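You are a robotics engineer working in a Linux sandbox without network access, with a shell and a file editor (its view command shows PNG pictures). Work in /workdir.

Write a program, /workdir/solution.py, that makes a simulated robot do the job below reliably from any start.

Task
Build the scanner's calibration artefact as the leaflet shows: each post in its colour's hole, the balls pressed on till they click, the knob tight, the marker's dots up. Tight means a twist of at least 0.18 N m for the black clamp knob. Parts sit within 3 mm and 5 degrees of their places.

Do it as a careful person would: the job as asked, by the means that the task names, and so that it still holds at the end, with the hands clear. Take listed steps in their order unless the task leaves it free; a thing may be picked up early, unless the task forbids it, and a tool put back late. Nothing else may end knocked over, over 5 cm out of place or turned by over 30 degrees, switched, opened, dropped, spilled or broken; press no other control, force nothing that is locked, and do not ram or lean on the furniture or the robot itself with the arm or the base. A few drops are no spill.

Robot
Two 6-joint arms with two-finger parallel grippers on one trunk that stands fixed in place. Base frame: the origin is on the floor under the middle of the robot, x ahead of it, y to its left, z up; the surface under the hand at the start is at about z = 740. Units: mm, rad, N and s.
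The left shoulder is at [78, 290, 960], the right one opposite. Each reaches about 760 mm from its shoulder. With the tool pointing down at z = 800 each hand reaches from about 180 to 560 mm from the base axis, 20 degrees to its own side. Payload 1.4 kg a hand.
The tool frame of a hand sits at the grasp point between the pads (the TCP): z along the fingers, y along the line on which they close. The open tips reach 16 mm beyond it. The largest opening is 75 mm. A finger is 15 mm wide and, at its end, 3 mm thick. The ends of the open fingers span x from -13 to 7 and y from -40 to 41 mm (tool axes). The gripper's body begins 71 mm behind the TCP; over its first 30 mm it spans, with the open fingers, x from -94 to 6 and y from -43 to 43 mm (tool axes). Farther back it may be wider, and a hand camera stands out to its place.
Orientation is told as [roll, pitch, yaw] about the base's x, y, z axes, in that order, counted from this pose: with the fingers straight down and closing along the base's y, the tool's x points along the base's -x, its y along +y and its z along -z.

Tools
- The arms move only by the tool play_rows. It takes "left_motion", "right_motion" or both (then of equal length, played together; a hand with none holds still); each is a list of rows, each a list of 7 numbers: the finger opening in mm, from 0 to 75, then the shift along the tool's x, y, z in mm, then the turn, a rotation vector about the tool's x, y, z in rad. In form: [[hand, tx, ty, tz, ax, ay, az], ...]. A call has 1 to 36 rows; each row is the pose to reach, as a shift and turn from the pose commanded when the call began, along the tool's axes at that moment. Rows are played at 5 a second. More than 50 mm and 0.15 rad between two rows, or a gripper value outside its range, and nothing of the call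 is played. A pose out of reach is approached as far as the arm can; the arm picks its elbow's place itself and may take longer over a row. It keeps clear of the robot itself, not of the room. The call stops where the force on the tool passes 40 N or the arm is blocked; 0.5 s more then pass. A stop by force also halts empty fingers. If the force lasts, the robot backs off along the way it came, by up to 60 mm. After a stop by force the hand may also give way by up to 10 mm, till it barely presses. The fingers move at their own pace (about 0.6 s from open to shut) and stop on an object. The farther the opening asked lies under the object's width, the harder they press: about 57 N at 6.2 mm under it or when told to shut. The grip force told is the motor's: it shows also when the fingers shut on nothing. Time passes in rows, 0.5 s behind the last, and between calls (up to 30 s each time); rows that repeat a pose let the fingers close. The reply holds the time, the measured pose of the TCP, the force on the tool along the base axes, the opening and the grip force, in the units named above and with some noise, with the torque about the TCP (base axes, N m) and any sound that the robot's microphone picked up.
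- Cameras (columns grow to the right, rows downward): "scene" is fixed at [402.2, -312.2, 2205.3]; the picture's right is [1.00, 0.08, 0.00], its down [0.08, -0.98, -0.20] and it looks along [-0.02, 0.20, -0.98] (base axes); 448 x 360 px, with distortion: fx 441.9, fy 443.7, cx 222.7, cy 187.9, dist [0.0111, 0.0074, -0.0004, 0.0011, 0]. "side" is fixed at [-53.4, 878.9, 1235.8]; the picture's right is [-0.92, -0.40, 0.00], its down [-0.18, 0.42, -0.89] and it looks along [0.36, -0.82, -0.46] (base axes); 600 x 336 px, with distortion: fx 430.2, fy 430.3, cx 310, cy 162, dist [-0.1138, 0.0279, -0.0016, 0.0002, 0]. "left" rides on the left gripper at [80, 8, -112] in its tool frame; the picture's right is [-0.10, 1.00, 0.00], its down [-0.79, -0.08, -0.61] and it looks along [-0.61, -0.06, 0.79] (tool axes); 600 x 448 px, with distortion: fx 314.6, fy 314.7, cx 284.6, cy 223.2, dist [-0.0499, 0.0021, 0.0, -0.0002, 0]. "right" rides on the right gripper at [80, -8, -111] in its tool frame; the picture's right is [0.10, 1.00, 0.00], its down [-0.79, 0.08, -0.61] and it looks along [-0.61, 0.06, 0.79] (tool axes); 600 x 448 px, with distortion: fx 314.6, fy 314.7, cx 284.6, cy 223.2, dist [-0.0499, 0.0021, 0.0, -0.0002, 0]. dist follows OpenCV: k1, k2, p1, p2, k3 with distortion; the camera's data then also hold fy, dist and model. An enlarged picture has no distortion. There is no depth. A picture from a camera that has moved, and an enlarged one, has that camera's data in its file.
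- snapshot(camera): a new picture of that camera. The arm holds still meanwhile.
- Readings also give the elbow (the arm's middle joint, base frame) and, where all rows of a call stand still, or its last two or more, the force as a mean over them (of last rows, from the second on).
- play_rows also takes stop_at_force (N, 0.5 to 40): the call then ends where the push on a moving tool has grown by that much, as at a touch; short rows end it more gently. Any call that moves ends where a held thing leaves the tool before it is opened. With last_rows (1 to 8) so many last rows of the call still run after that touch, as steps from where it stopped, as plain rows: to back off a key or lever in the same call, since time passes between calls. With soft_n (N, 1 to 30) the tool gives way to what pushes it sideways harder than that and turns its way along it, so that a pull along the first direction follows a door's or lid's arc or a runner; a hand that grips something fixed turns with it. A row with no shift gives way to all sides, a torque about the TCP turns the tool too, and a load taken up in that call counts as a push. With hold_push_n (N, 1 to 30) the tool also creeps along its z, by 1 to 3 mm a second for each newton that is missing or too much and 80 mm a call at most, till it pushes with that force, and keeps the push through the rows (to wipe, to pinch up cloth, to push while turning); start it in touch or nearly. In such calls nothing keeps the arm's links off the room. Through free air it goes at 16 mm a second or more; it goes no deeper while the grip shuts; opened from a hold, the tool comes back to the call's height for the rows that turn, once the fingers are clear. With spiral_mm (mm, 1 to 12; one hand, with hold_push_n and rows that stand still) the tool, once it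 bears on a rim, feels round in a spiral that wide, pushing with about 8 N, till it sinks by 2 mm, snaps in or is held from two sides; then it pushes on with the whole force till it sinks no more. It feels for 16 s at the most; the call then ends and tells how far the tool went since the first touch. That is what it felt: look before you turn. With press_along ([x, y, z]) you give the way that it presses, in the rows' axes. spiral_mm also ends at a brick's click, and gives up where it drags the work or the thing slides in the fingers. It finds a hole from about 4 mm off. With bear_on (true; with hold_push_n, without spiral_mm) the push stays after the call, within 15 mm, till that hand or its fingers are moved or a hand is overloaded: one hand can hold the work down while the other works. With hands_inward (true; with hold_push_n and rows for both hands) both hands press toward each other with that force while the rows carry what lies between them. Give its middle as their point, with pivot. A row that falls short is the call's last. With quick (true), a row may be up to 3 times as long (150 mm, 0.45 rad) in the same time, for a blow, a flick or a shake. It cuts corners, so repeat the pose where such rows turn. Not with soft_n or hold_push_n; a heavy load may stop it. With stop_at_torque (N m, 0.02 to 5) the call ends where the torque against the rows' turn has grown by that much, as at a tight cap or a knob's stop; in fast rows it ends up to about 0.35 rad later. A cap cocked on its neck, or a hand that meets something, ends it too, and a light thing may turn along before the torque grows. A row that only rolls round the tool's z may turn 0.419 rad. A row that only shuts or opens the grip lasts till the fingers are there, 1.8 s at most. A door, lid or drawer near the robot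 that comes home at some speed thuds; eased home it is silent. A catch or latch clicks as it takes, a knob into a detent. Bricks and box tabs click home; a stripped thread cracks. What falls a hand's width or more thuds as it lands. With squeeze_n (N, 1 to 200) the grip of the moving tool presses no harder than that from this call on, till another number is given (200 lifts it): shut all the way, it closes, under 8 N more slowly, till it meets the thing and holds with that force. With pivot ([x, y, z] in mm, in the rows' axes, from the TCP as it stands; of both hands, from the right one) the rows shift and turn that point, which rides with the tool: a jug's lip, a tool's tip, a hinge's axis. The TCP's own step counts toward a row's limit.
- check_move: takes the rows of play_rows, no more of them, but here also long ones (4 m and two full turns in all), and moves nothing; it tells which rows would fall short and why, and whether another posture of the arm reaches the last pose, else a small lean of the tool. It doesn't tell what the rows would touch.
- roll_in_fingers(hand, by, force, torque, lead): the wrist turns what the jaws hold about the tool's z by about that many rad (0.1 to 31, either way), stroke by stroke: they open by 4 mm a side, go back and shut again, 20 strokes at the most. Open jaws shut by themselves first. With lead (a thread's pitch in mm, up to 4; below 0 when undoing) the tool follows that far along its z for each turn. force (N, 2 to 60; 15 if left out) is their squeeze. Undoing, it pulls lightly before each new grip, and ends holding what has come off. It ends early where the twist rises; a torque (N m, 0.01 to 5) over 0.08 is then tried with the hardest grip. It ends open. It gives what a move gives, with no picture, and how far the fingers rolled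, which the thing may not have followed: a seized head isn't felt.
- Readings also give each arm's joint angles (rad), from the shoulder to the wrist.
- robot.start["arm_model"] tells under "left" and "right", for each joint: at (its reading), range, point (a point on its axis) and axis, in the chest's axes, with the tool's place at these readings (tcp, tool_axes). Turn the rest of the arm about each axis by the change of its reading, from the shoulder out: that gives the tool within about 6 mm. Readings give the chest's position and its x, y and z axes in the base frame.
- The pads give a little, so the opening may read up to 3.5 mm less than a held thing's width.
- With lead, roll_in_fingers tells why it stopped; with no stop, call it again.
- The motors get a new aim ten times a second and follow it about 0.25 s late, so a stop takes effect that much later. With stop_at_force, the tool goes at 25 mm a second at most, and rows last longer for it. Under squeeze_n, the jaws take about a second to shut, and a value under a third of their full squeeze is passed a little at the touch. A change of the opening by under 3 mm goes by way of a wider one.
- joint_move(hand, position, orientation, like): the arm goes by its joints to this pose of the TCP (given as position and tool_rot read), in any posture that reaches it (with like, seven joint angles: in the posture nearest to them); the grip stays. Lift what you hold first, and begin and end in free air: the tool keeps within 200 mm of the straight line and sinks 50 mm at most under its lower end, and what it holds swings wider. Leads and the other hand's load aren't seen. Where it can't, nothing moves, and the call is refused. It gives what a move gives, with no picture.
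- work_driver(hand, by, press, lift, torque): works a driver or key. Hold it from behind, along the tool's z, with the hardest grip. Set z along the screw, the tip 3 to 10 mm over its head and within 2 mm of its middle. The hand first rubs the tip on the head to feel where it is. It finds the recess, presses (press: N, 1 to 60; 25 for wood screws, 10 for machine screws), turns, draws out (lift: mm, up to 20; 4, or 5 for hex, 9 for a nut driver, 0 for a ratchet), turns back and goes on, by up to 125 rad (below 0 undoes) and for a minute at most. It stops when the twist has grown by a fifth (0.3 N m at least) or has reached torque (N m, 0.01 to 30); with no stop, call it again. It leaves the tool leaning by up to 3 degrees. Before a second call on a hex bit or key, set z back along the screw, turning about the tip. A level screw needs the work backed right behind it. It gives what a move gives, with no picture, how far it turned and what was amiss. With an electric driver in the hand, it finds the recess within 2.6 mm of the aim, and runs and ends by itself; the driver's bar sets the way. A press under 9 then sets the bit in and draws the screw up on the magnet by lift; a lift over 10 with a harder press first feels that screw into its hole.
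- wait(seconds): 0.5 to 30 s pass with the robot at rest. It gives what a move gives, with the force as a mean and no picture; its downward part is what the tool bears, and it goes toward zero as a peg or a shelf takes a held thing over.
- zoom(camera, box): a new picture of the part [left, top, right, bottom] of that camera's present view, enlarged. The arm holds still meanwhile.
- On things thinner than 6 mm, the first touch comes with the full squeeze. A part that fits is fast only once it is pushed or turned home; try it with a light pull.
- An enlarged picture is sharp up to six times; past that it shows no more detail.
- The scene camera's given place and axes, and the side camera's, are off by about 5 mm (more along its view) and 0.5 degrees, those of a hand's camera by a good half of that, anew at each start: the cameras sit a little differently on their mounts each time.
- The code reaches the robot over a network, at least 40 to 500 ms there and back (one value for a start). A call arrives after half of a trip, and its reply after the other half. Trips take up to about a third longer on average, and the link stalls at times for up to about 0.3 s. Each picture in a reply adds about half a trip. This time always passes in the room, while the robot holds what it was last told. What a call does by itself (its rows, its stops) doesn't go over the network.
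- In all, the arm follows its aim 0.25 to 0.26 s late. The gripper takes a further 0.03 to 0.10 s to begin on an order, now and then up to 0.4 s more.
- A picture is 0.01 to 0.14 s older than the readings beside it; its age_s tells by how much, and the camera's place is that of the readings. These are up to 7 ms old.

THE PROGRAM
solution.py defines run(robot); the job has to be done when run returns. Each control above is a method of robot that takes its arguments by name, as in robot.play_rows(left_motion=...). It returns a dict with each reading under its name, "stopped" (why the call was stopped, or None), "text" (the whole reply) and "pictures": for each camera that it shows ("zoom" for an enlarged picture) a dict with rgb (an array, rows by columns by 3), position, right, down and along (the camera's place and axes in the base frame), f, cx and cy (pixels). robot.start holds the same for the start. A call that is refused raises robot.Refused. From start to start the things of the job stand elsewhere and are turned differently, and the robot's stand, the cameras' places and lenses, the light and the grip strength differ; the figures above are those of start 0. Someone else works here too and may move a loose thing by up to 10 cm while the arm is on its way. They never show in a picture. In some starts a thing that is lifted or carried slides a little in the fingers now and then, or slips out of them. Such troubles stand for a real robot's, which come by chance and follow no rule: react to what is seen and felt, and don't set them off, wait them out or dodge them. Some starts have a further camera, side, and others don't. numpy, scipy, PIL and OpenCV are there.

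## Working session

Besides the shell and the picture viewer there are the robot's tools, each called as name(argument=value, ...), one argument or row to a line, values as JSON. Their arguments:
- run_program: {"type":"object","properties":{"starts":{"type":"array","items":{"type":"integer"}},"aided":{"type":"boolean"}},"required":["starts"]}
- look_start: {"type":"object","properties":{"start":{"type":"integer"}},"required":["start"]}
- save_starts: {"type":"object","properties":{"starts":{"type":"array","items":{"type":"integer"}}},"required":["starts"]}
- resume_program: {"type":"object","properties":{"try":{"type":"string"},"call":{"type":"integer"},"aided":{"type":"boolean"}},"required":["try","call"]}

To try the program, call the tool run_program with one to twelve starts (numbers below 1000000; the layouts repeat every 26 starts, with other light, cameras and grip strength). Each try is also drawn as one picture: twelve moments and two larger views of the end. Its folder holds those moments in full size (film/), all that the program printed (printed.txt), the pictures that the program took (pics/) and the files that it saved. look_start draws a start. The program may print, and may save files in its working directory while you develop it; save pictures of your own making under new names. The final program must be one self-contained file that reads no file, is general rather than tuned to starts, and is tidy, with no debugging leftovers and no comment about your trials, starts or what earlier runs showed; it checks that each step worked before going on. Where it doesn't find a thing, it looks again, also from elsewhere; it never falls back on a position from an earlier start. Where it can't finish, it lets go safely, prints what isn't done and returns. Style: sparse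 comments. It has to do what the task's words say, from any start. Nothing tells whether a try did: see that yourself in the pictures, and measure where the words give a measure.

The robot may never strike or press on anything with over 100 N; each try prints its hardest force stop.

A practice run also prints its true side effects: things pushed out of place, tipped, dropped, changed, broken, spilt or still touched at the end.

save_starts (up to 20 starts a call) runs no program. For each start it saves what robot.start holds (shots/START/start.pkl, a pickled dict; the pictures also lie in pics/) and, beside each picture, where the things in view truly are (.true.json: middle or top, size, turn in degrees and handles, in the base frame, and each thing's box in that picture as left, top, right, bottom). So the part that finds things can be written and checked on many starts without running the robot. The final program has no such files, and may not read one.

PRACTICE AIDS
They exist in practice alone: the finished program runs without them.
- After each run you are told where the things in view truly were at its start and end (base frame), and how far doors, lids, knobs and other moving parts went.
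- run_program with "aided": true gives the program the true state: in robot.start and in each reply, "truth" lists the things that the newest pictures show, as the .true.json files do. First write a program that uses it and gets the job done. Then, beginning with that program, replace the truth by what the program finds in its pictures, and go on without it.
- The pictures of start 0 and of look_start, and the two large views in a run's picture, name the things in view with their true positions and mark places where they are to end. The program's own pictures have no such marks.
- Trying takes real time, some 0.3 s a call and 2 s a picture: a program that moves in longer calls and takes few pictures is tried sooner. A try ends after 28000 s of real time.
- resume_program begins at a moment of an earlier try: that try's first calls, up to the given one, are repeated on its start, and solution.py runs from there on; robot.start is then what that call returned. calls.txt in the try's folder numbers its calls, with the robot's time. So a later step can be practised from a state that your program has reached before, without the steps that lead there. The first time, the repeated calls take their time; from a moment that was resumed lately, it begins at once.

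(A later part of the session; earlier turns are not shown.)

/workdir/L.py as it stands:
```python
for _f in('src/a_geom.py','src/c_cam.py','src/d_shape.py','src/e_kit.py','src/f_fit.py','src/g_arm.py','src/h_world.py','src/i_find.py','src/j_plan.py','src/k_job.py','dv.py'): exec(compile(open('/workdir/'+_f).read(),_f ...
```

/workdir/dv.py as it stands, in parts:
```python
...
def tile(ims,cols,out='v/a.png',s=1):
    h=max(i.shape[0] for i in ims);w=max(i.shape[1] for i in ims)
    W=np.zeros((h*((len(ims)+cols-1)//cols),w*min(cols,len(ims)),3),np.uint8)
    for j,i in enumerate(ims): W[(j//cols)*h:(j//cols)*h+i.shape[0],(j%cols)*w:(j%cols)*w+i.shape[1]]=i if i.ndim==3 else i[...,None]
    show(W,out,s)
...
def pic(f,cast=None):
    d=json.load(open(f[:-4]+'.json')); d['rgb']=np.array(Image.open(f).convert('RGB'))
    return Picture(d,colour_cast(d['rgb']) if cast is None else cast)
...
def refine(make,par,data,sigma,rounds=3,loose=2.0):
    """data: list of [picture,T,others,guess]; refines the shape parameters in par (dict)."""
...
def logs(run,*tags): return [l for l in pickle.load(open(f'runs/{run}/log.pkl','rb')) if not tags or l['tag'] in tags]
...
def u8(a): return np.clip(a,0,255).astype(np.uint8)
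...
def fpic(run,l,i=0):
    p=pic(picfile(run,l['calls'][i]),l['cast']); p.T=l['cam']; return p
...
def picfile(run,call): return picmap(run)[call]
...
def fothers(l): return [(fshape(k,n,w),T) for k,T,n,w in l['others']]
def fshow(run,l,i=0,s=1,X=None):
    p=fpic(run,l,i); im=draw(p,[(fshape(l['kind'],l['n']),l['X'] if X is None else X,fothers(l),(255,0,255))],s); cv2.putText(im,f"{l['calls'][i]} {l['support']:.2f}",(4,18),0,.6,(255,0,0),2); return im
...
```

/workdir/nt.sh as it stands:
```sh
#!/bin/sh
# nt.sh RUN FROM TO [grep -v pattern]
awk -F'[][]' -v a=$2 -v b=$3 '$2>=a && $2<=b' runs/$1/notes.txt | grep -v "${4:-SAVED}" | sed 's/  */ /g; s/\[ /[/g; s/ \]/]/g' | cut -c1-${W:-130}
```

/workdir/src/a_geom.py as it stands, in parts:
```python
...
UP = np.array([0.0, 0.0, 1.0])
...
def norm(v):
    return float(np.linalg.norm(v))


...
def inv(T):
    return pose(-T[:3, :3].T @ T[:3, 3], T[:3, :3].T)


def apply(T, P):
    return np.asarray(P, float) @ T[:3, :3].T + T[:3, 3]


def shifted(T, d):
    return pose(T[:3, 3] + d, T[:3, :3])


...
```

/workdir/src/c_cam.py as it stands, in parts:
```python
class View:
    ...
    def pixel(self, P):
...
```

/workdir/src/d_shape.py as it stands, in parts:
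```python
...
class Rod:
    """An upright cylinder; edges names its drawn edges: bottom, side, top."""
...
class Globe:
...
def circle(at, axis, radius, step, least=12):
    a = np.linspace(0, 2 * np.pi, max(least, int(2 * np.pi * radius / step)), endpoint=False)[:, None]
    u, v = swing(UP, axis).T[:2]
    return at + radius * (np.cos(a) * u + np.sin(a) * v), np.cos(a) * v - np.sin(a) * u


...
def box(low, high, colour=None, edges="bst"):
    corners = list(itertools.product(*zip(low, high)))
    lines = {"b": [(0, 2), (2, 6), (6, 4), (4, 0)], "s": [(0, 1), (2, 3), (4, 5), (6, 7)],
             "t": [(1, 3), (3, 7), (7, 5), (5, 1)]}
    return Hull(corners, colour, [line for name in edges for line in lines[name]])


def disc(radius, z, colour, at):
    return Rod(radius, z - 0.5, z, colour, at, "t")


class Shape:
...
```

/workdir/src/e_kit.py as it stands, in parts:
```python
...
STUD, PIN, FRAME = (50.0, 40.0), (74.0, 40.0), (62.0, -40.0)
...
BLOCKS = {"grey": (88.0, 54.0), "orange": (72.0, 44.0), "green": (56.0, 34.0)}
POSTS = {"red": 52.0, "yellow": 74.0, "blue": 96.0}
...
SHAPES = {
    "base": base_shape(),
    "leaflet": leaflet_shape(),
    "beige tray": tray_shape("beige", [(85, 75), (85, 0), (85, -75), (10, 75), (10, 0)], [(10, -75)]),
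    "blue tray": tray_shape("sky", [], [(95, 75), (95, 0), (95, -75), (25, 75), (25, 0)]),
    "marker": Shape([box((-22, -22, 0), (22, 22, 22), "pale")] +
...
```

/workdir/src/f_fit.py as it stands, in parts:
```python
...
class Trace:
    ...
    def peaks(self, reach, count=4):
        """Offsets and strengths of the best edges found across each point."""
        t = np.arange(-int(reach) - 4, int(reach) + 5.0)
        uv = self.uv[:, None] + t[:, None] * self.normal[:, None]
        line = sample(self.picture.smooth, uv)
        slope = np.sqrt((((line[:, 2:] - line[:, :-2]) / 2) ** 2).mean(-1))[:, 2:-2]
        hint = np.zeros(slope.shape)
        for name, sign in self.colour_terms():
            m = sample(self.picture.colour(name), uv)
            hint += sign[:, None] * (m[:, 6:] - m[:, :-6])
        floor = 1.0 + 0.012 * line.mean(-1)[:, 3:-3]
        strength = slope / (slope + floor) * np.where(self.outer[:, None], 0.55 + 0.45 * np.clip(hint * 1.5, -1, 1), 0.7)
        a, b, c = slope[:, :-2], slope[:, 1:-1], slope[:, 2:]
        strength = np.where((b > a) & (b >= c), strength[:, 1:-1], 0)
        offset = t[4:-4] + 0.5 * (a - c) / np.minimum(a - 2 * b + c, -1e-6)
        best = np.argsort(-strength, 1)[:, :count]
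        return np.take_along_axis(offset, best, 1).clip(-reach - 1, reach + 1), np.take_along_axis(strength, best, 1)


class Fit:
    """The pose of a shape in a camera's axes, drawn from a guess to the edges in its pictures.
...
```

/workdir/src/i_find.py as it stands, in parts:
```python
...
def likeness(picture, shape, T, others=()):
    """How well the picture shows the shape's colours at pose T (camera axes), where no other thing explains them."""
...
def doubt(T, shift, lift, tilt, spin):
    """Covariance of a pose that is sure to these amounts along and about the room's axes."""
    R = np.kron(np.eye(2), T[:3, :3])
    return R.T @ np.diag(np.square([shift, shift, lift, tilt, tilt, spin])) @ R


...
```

View /workdir/v/a.png

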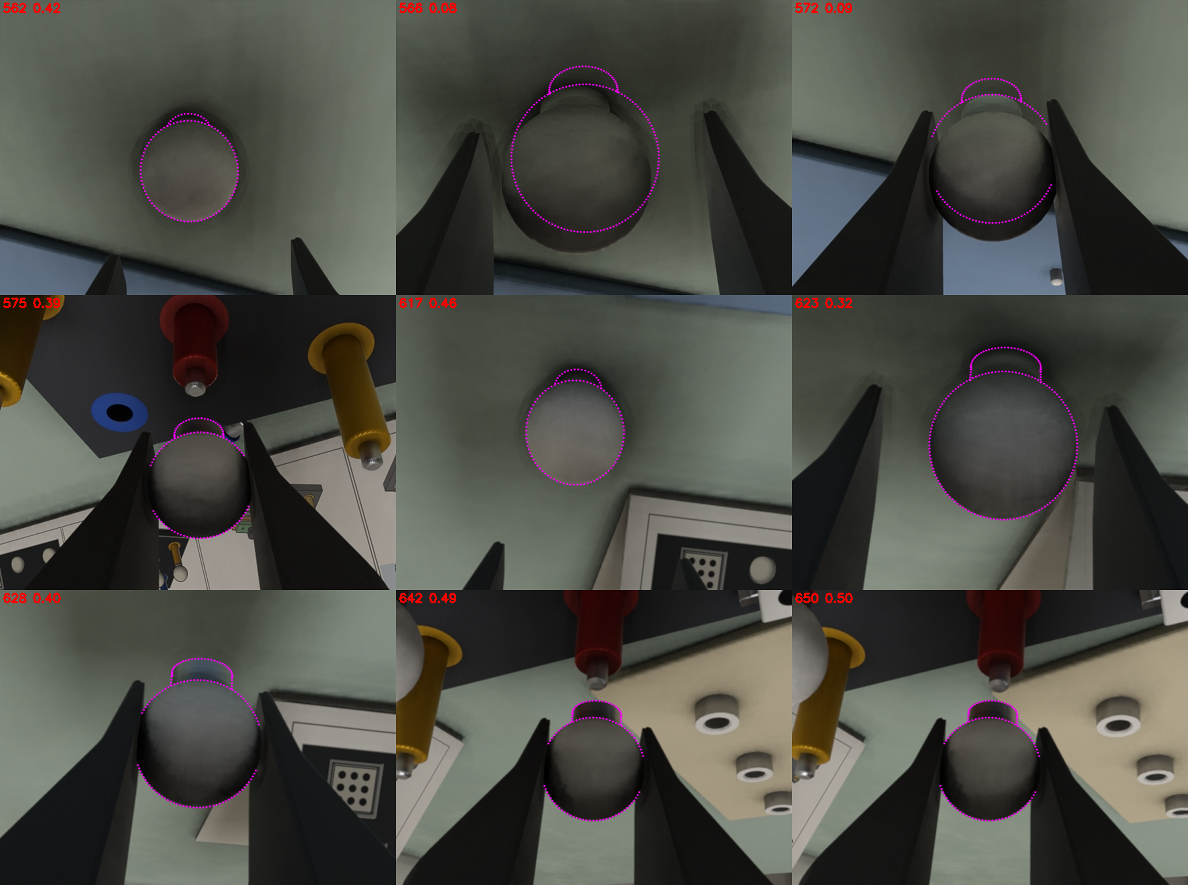

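```bash
cd /workdir && grep -E "SAVED|pecked|pushed|lowered|pressed|IN PLACE|PLACED|snap|plan" runs/017_start17/notes.txt | sed 's/  */ /g; s/\[ /[/g; s/ \]/]/g; s/reply play_rows//; s/stops so far: .//' | cut -c1-70 | grep -v "held" | awk '{printf "%s | ", $0} /SAVED/{print ""}' | sed 's/\[[0-9]*\] //g' | cut -c1-520; grep "SAVED" runs/017_start17/notes.txt | tr '\n' ' '
```

```text
SAVED cal | 
plan grey block 3.90 left True | pecked [2.93 -2.24 1.41] | pushed [3.84 -2.26 1.47] | pushed [4.3 -2.27 0.69] | pecked [0.74 -0.19 -7.63] | lowered [0.36 -2.77 34.35] | pressed 4 [1.34 -2.45 34.67] | IN PLACE? [1.6 -0.56 35.87 -0.28 -0.2 0.05] | PLACED [0.49 0.1 -0.5 0.23 -0.12 0.27] | SAVED done0 | 
plan orange block 1.24 left True | pecked [-1.02 -0.04 -6.02] | lowered [-1.37 -0.04 -0.6] | pressed 4 [-1.19 -1.17 -0.45] | IN PLACE? [-0.27 0.03 -0.26 0.04 0.02 0.17] | PLACED [-0.96 0.29 0.26 0.19 0.55 0.16] | SAVED done1 | 
plan green block 1.40 right True | pecked [-0.63 -0.65 -3.66] | lowered [0.33 0.02 -1.54] | pressed 4 [1.09 0.29 -1.63] | IN PLACE? [-1.15 -0.69 -0.54 -0.47 0.21 -0.06] | PLACED [-0.87 -0.55 -0.34 -0.31 0.29 0.04] | SAVED done2 | 
plan marker 2.88 right True | pecked [-1.1 -0.36 -5.67] | pressed 4 [-1.12 -0.75 -0.28] | pressed 8 [-1.65 -0.79 -1.7] | IN PLACE? [1.06 0.64 0.44 -1.09 0.51 -0.11] | PLACED [1.06 -0.28 0.36 -0.27 -0.13 0.03] | SAVED done4 | 
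plan red post 0.86 left True | pecked [-0.8 0.84 -3.04] | lowered [-1.7 0.23 1.01] | pressed 4 [-1.51 0.03 -0.05] | pressed 8 [-1.38 1.1 -1.04] | pressed 12 [-2.12 1.12 -1.83] | pressed 16 [-2.77 0.24 -2.43] | IN PLACE? [-0.45 -0.02 0.47 -0.01 -0.23 0.] | PLACED [0.39 0.51 0.22 0.48 -1.1 0.] | SAVED done5 | 
plan red post 0.85 left True | pecked [-0.77 0.76 -3.28] | lowered [0.03 -0.5 -0.82] | pressed 4 [0.76 -0.53 -1.68] | pressed 8 [0.37 0.33 -2.38] | pressed 12 [-0.07 0.15 -3.18] | pressed 16 [-0.8 0.2 -3.88] | IN PLACE? [0.76 0.69 -1.06 0.19 -0.25 -0.] | PLACED [-0.71 0.69 0.97 -0.09 0.16 0.] | SAVED done6 | 
plan yellow post 0.81 left True | pecked [-1.63 0.53 -3.46] | lowered [-1.48 0.89 0.5] | pressed 4 [-0.68 1.19 0.02] | pressed 8 [-1.31 1.38 -0.99] | pressed 12 [-1.81 1.41 -1.79] | pressed 16 [-2.54 1.35 -2.69] | IN PLACE? [-0.17 0.05 0.8 -0.41 -0.19 -0.] | PLACED [-0.09 0.27 0.09 0.11 -0.14 -0.] | SAVED done7 | 
plan yellow post 0.84 left True | pecked [-0.62 -0.36 -3.16] | lowered [-0.76 -0.63 -0.44] | pressed 4 [-0.62 -1.3 -1.43] | pressed 8 [-1.59 -1.92 -2.32] | pressed 12 [-1.83 -2.01 -3.02] | pressed 16 [-2.23 -1.81 -4.03] | IN PLACE? [0.7 -0.06 -0.68 -0.19 -0.14 -0.] | PLACED [-0.29 0.6 0.19 0.03 0.02 -0.] | SAVED done8 | 
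plan blue post 0.88 left True | pecked [-0.25 -1.27 -0.41] | pushed [-7.02 3.73 -2.32] | pushed [-7.69 4.12 -3.14] | lowered [-3.74 1.48 10.3] | pressed 4 [-4.12 1.17 10.14] | pressed 8 [-5.18 1.01 8.92] | pressed 12 [-5.86 2.22 7.92] | pressed 16 [-7.2 2.29 6.6] | IN PLACE? [-4.56 -0.9 11.16 -0.2 1.09 -0.] | PLACED [-1.67 1.75 0.36 -0.03 0.03 -0.] | SAVED done9 | 
plan ball 0.84 left True | pecked [-0.77 0.54 -3.76] |  heard: snap | lowered [0.11 0.6 1.46] | pressed 4 [0.56 1.55 0.75] | pressed 8 [0.51 2.28 -0.36] | pressed 12 [-0.38 2.56 -1.29] | pressed 16 [-1.53 2.83 -2.3] | pressed 22 [-4.47 2.93 -4.54] | pressed 28 [-7.34 4.87 -10.89] | IN PLACE? [0.25 0.6 -4. 2. 0.43 -0.] | PLACED [0.2 0.03 0.79 0.48 -0.16 -0.] | SAVED done10 | 
plan ball 1.20 right True | pecked [-1.3 -1.88 -7.34] | pressed 4 [-1.97 -3.22 -0.85] |  heard: snap | pressed 8 [-0.5 -2. -3.34] | pressed 12 [-2.49 -2.29 -5.25] | pressed 16 [-4.15 -2.55 -6.65] | pressed 22 [-0.82 -1.16 -2.39] | pressed 28 [-0.5 -1.42 -2.27] | IN PLACE? [-0.1 -0.08 -0.05 0.63 0.23 -0.] | PLACED [0.06 1.1 0.83 -0.09 -0.15 0.] | SAVED done11 | 
plan ball 1.16 right True |  heard: snap |  | pecked [-0.38 -0.32 -9.51] | pressed 4 [-0.16 -0.06 -1.23] | pressed 8 [-1.27 -0.22 -2.36] | pressed 12 [-1.72 -0.24 -3.37] | pressed 16 [-2.19 -0.87 -4.49] | pressed 22 [-5.02 -2.7 -7.53] | pressed 28 [-0.23 -0.27 -0.84] | IN PLACE? [0.09 0.43 -0.08 0.22 0.28 0.] | PLACED [0.21 1.53 -0.38 0.27 -0.15 -0.] | SAVED done12 | 
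plan ball 4.24 left True | 
[30] SAVED cal [56] SAVED held0 [133] SAVED done0 [152] SAVED held1 [190] SAVED done1 [215] SAVED held2 [243] SAVED done2 [259] SAVED held4 [301] SAVED done4 [320] SAVED held5 [346] SAVED done5 [362] SAVED held6 [386] SAVED done6 [407] SAVED held7 [438] SAVED done7 [452] SAVED held8 [481] SAVED done8 [499] SAVED held9 [545] SAVED done9 [574] SAVED held10 [604] SAVED done10 [630] SAVED held11 [670] SAVED done11 [698] SAVED held12 [733] SAVED done12 
```

```bash
cd /workdir && W=170 ./nt.sh 017_start17 56 133 | cut -c1-170; W=170 ./nt.sh 017_start17 515 545
```

```text
[57] held 0.48 [-0.05 0.23 1.21 -0. 0.03 -0.01]
[58] base 0.70 [3.42 1.21 1.46 0.44 -0.51 -0.23]
[58] aim [-8.43 1.33 -4.07] [0.35 1.46 -0.47]
[67] held 0.48 [-0.01 0.03 -0.04 0.01 -0.02 0.01]
[68] base 0.68 [0.81 -1.4 1.14 0.4 -0.26 0.13]
[68] aim [1.11 3.23 -6.64] [1.18 -0.74 -0.15]
[71] held 0.49 [-0. -0.01 0.18 0.01 -0.01 0.01]
[72] base 0.70 [1.14 -0.98 0.78 0.3 -0.18 0.04]
[72] aim [-2.46 1.01 -5.28] [0.44 0.33 0.2]
[74] held 0.48 [0. -0.02 0.01 0.01 -0.02 0.]
[75] base 0.67 [1.44 -0.7 0.78 0.32 -0.21 0.03]
[75] aim [-2.48 1.26 -5.18] [0.46 0.35 0.17]
[85] pecked [2.93 -2.24 1.41]
[86] pushed [3.84 -2.26 1.47]
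[87] pushed [4.3 -2.27 0.69]
[90] held 0.48 [0. -0.01 -0.15 0.01 0.03 0.]
[91] base 0.69 [1.16 -1.01 0.42 0.2 -0.34 -0.14]
[91] aim [-1.36 -0.38 -2.33] [0.04 0.27 0.13]
[105] held 0.49 [-0.01 -0.01 -0.06 0.03 0. -0.]
[106] base 0.70 [-0.18 0.35 0.5 0.3 -0.02 -0.18]
[106] aim [1.3 -1.46 -4.79] [0.05 -0.11 0.01]
[116] held 0.49 [0. 0.05 0.17 -0. 0. 0.02]
[117] base 0.66 [0.4 -0.05 0.93 0.18 -0.13 -0.12]
[117] aim [-2.69 1.1 -3.36] [0.72 0.74 -0.02]
[121] held 0.49 [0. -0.02 -0.1 0.01 -0.01 -0.]
[122] base 0.69 [0.42 -0.57 0.46 0.17 -0.15 -0.08]
[122] aim [-1.39 1.36 -3.92] [0.8 0.36 -0.1]
[123] pecked [0.74 -0.19 -7.63]
[125] lowered [0.36 -2.77 34.35]
[126] pressed 4 [1.34 -2.45 34.67]
[127] held 0.51 [-0.02 0.05 0.14 0.05 0.09 0.01]
[128] base 0.73 [-0.15 1.31 -0.41 0.13 0.15 -0.05]
[128] IN PLACE? [1.6 -0.56 35.87 -0.28 -0.2 0.05]
[132] sight grey block 0.86 0.72 [0.23 -0.6 -1.21] [0.32 -0.17 0.21]
[133] base 0.76 [0.59 0.24 -0.24 0.04 -0.14 -0.16]
[133] PLACED [0.49 0.1 -0.5 0.23 -0.12 0.27]
[516] held 0.56 [-0.24 -0.02 -0.02 0.02 0.24 -0.]
[517] base 0.64 [-3.01 1.04 0.69 0.48 0.44 0.49]
[517] aim [-2.12 0.84 -11.87] [-0.3 0.4 -0.]
[519] held 0.56 [0.13 -0.01 -0.1 -0. 0.02 -0.]
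[520] base 0.64 [-1.61 1.15 0.46 0.49 0.31 0.42]
[520] aim [-4.98 2.42 -12.35] [-0.05 0.88 -0.]
[530] pecked [-0.25 -1.27 -0.41]
[531] pushed [-7.02 3.73 -2.32]
[532] pushed [-7.69 4.12 -3.14]
[534] lowered [-3.74 1.48 10.3]
[535] pressed 4 [-4.12 1.17 10.14]
[536] pressed 8 [-5.18 1.01 8.92]
[537] pressed 12 [-5.86 2.22 7.92]
[538] pressed 16 [-7.2 2.29 6.6]
[539] held 0.33 [-0.79 0.02 0.1 0.01 0.36 -0.]
[540] base 0.63 [1.9 0.8 -2.48 -0.03 -0.37 0.21]
[540] IN PLACE? [-4.56 -0.9 11.16 -0.2 1.09 -0.]
[542] reply play_rows heard: thud
[544] sight blue post 0.09 0.01 [0.67 2.67 -0.35] [0.04 -0.16 0.2]
[545] base 0.64 [-2.48 3.18 0.03 0.49 0.35 0.17]
[545] PLACED [-1.67 1.75 0.36 -0.03 0.03 -0.]
```

```bash
cd /workdir && cat > t15.py <<'E'
exec(open('L.py').read())
run='017_start17'; L=logs(run); last={(l['calls'][0],l['kind']):l for l in L}
ims=[]
for c in (122,128,191):
    l=next(l for (k,kind),l in last.items() if kind=='asm' and k>=c)
    i=len(l['calls'])-1
    p=fpic(run,l,i); im=cv2.resize(p.rgb,None,fx=1,fy=1)
    im=u8(im*1.6)
    for at,zs in ((STUD,(36,48)),(PIN,(32,36))):
        for z in zs:
            for u in p.pixel(apply(l['X'],circle(np.array([*at,z]),UP,3,0.6)[0])): cv2.circle(im,tuple(np.round(u*16).astype(int)),8,(255,0,255) if z!=36 else (0,255,0),-1,cv2.LINE_AA,4)
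    u=p.pixel(apply(l['X'],[62,40,36])).astype(int); x,y=np.clip(u-100,0,[400,248]); ims.append(cv2.resize(im[y:y+200,x:x+200],None,fx=2,fy=2,interpolation=cv2.INTER_CUBIC))
l=[l for l in L if l['tag']=='calibrate' or l['tag']=='wide_fit']
print(sorted(set(x['calls'][0] for x in l)))
for c in (18,20,22):
    l=max([x for x in L if x['calls'][0]==c],key=lambda x:x['support']); p=fpic(run,l); S=5
    im=cv2.resize(u8(p.rgb*1.5),None,fx=S,fy=S,interpolation=cv2.INTER_CUBIC)
    for at,zs in ((STUD,(48,)),(PIN,(32,36))):
        for z in zs:
            for u in p.pixel(apply(l['X'],circle(np.array([*at,z]),UP,3,1.2)[0])): cv2.circle(im,tuple(np.round(((u+.5)*S-.5)*16).astype(int)),14,(255,0,255) if z!=36 else (0,255,0),-1,cv2.LINE_AA,4)
    u=(p.pixel(apply(l['X'],[62,40,24]))*S).astype(int); x,y=np.clip(u-200,0,[2600,1800]); ims.append(im[y:y+400,x:x+400])
tile(ims,3)
E
python3 t15.py
```

```text
[18, 20, 22, 26, 28, 30]
```

View /workdir/v/a.png

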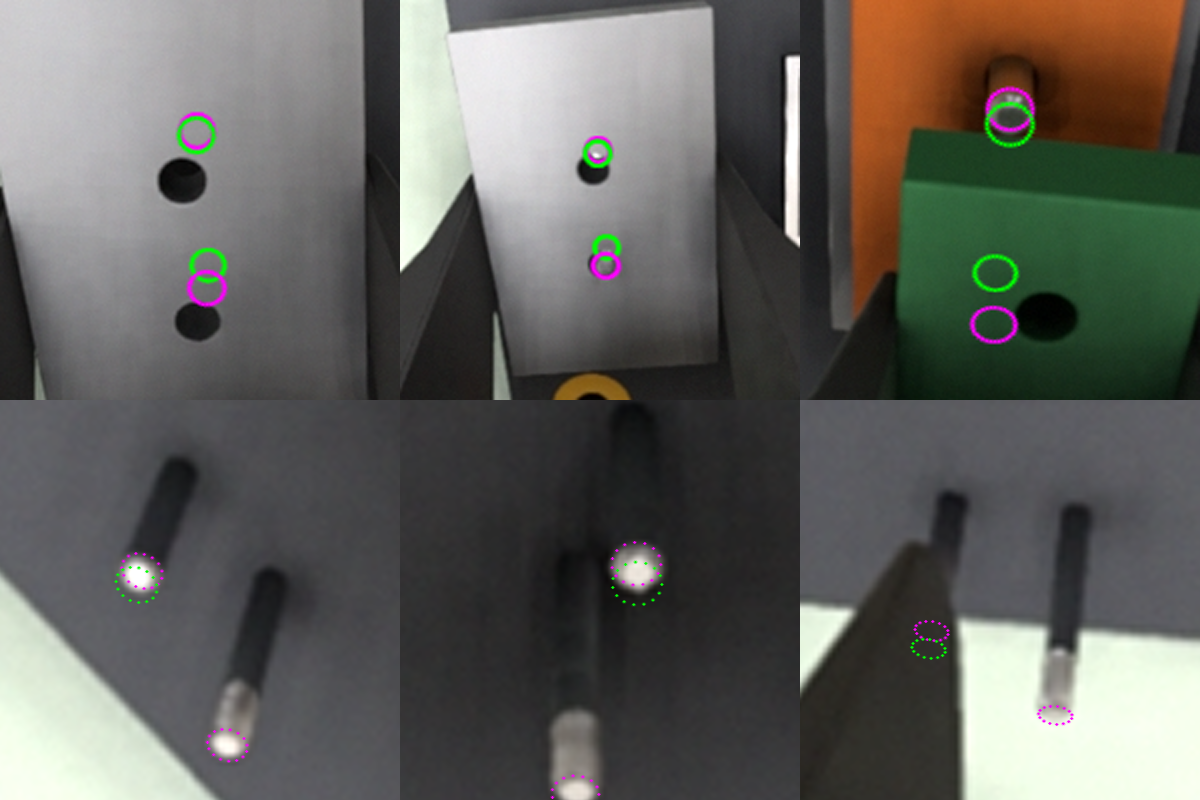

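```bash
cd /workdir && cat > t15.py <<'E'
exec(open('L.py').read())
run='017_start17'
tile([u8(pic(picfile(run,c)).rgb*1.4) for c in (127,128)],2)
E
python3 t15.py; grep -n -i -E "force|stop" runs/017_start17/printed.txt | head
```

```text
(no output)
```

View /workdir/v/a.png

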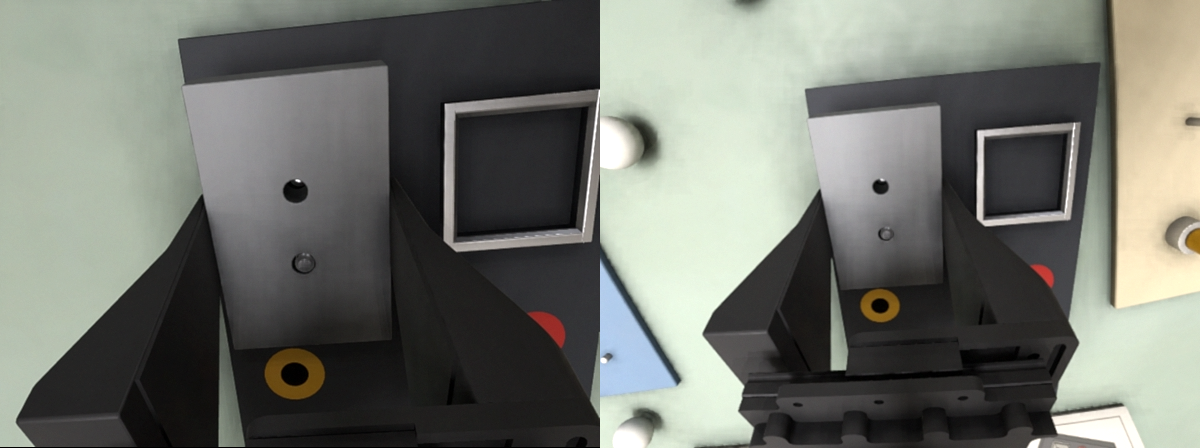

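```bash
cd /workdir && python3 - <<'E'
s=open('src/f_fit.py').read()
s=s.replace("hint += sign[:, None] * (m[:, 6:] - m[:, :-6])","hint += np.maximum(sign[:, None] * (m[:, 6:] - m[:, :-6]), -1.0 * (name != \"pale\"))")
open('src/f_fit.py','w').write(s)
E
cat > t16.py <<'E'
exec(open('L.py').read())
import collections
res=collections.defaultdict(lambda:[[],[],[]]); rng=np.random.default_rng(0)
for run in ('017_start17','017_start6'):
    L=logs(run); last={(l['calls'][0],l['kind'],l['tag']):l for l in L}
    for (c,k,tag),l in last.items():
        if tag!='sight': continue
        p=fpic(run,l); oth=fothers(l); sh=SHAPES[k]; W=p.T@l['X']
        def go(T,search):
            for reach in (search,0):
                f=Fit([p],sh,inv(p.T)@T,doubt(T,search/2,search/4,0.012,0.1),oth,reach); T=p.T@f.T
            return f,T
        f,T=go(shifted(W,np.r_[rng.normal(0,3,2),0]),20); res[k][0].append((f.support,likeness(p,sh,f.T,oth),norm(T[:3,3]-W[:3,3])))
        for a in rng.uniform(0,6.28,3):
            f,T=go(shifted(W,(sh.reach+28)*np.array([np.cos(a),np.sin(a),0])),15)
            if f.count>25 and norm(T[:3,3]-W[:3,3])>8: res[k][1].append(f.support)
for k,(a,b,_) in res.items(): print(k,'TRUE',' '.join('%.2f/%.1f/%.0f'%v for v in a),'FALSE',np.sort(b)[-5:])
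E
python3 t16.py
```

```text
grey block TRUE 0.69/0.7/0 0.39/0.5/0 0.86/0.8/0 0.64/0.8/0 0.55/0.6/0 0.72/0.9/0 FALSE [0.19 0.2  0.21 0.22 0.38]
orange block TRUE 0.78/1.0/0 0.68/1.0/0 0.77/1.0/0 0.74/1.0/0 0.66/1.0/0 0.72/1.0/0 FALSE [0.18 0.21 0.21 0.41 0.41]
green block TRUE 0.64/1.0/0 0.56/0.8/0 0.65/1.0/0 FALSE [0.12 0.16 0.16 0.19 0.22]
marker TRUE 0.46/0.4/0 0.33/0.3/0 0.31/0.1/4 FALSE [0.07 0.09 0.11 0.13 0.13]
red post TRUE 0.67/1.0/0 0.53/0.9/1 0.50/0.8/0 0.60/1.0/1 0.55/1.0/1 0.53/0.7/0 FALSE [0.05 0.06 0.06 0.13 0.13]
yellow post TRUE 0.67/1.0/0 0.65/0.9/0 0.49/0.8/0 0.62/1.0/0 0.65/0.9/1 0.54/0.9/0 FALSE [0.11 0.11 0.12 0.12 0.16]
blue post TRUE 0.73/0.9/0 0.61/0.8/4 0.11/0.1/11 FALSE [0.06 0.08 0.1  0.1  0.11]
ball TRUE 0.42/0.0/0 0.34/0.0/6 0.54/0.4/0 0.46/0.5/0 0.32/0.2/0 0.44/0.0/0 0.51/0.7/0 0.35/0.5/0 0.47/0.1/0 0.48/0.2/0 FALSE [0.11 0.12 0.12 0.14 0.16]
```

```bash
cd /workdir && cat > t17.py <<'E'
exec(open('L.py').read())
run='017_start17'; L=logs(run); last={(l['calls'][0],l['kind']):l for l in L}
B=[l for (c,k),l in last.items() if k=='marker']
print([(l['calls'][0],l['tag'][6:],round(l['support'],2)) for l in B])
sel=[B[i] for i in (0,1,2,3,-2,-1)]
tile([fshow(run,l) for l in sel],3,s=0.66)
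E
python3 t17.py
```

```text
[(247, '', 0.46), (251, '', 0.33), (257, 'held', 0.33), (260, 'held', 0.33), (268, 'held', 0.33), (271, 'held', 0.34), (282, 'held', 0.29), (295, 'held', 0.3), (300, '', 0.33)]
```

View /workdir/v/a.png

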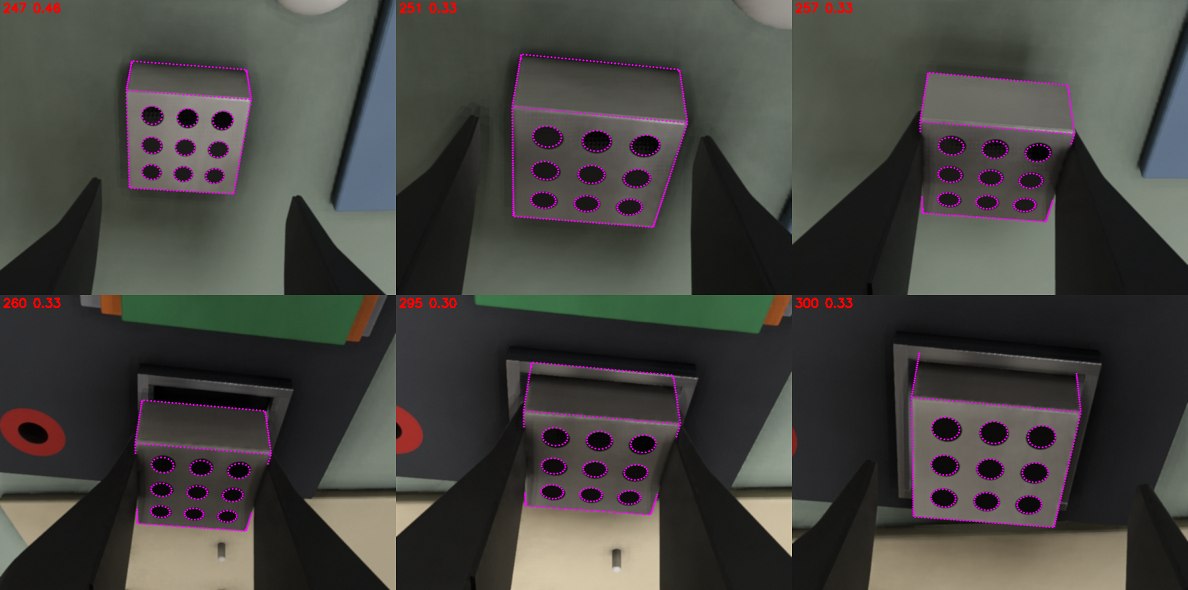

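```bash
cd /workdir && cat > t18.py <<'E'
exec(open('L.py').read())
def data(kinds,tags=('sight','sight_held'),minsup=0.28,every=1):
    D=[]
    for run in ('017_start17','017_start6'):
        L=logs(run); last={(l['calls'][0],l['kind'],l['tag']):l for l in L}
        D+=[[fpic(run,l),l['X'],fothers(l)] for (c,k,tag),l in last.items() if k in kinds and tag in tags and l['support']>minsup]
    return D[::every]
sg=[5]*3+[0.05]*3
print('marker')
refine(lambda h,r,p: Shape([box((-22,-22,0),(22,22,h),'pale')]+[disc(r,h+.05,None,(x*p,y*p)) for x in(-1,0,1) for y in(-1,0,1)],11),dict(h=22,r=4.2,p=13),data(['marker']),sg)
print('ball')
refine(lambda z,r: Shape([Globe(16,z*UP,'pale'),Rod(r,0,7,edges='bs')],20),dict(z=20,r=8),data(['ball'],every=2),[5]*3+[0.02]*3)
for c in BLOCKS:
    a,b=np.divide(BLOCKS[c],2); print(c)
    refine(lambda a,b,h,r: Shape([box((-a,-b,0),(a,b,h),'pale' if c=='grey' else c)]+[disc(r,h+.05,None,(x,0)) for x in(-12,12)],6),dict(a=a,b=b,h=12,r=3.5),data([c+' block'],every=2),sg,2)
for c in ('red','yellow'):
    top=POSTS[c]; print(c)
    refine(lambda sp,r,t,rt,e: Shape([Rod(8,13,t,c),Rod(r,sp,13,edges='s'),Rod(rt,t,e,edges='s')],top/2),dict(sp=0,r=6,t=top-9,rt=3.5,e=top-1),data([c+' post']),[5]*3+[0.03]*3,2)
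E
time python3 t18.py
```

```text
marker
0.373 {'h': 21.94, 'r': 4.04, 'p': 12.94}
0.416 {'h': 21.91, 'r': 4.0, 'p': 12.9}
0.419 {'h': 21.89, 'r': 4.0, 'p': 12.89}
sd [0.06 0.01 0.01]
ball
0.465 {'z': 20.04, 'r': 8.0}
0.465 {'z': 20.06, 'r': 8.0}
0.465 {'z': 20.09, 'r': 8.0}
sd [0.07 0.03]
grey
0.563 {'a': 43.77, 'b': 26.92, 'h': 11.71, 'r': 3.53}
0.573 {'a': 43.67, 'b': 26.88, 'h': 11.69, 'r': 3.54}
sd [0.14 0.1  0.14 0.03]
orange
0.71 {'a': 35.95, 'b': 21.99, 'h': 11.58, 'r': 3.56}
0.752 {'a': 35.92, 'b': 21.97, 'h': 11.54, 'r': 3.55}
sd [0.11 0.08 0.09 0.03]
green
0.616 {'a': 27.91, 'b': 16.98, 'h': 11.56, 'r': 3.56}
0.664 {'a': 27.89, 'b': 16.95, 'h': 11.51, 'r': 3.56}
sd [0.09 0.07 0.14 0.03]
red
0.489 {'sp': 0.0, 'r': 5.96, 't': 42.56, 'rt': 3.42, 'e': 51.0}
0.484 {'sp': 0.0, 'r': 5.95, 't': 42.41, 'rt': 3.4, 'e': 51.0}
sd [2.   0.03 0.13 0.02 2.  ]
yellow
0.52 {'sp': -0.0, 'r': 5.97, 't': 64.72, 'rt': 3.5, 'e': 73.0}
0.531 {'sp': -0.0, 'r': 5.96, 't': 64.64, 'rt': 3.5, 'e': 73.0}
sd [2.   0.06 0.22 0.03 2.  ]
real	0m11.658s
user	0m11.608s
sys	0m0.212s
```

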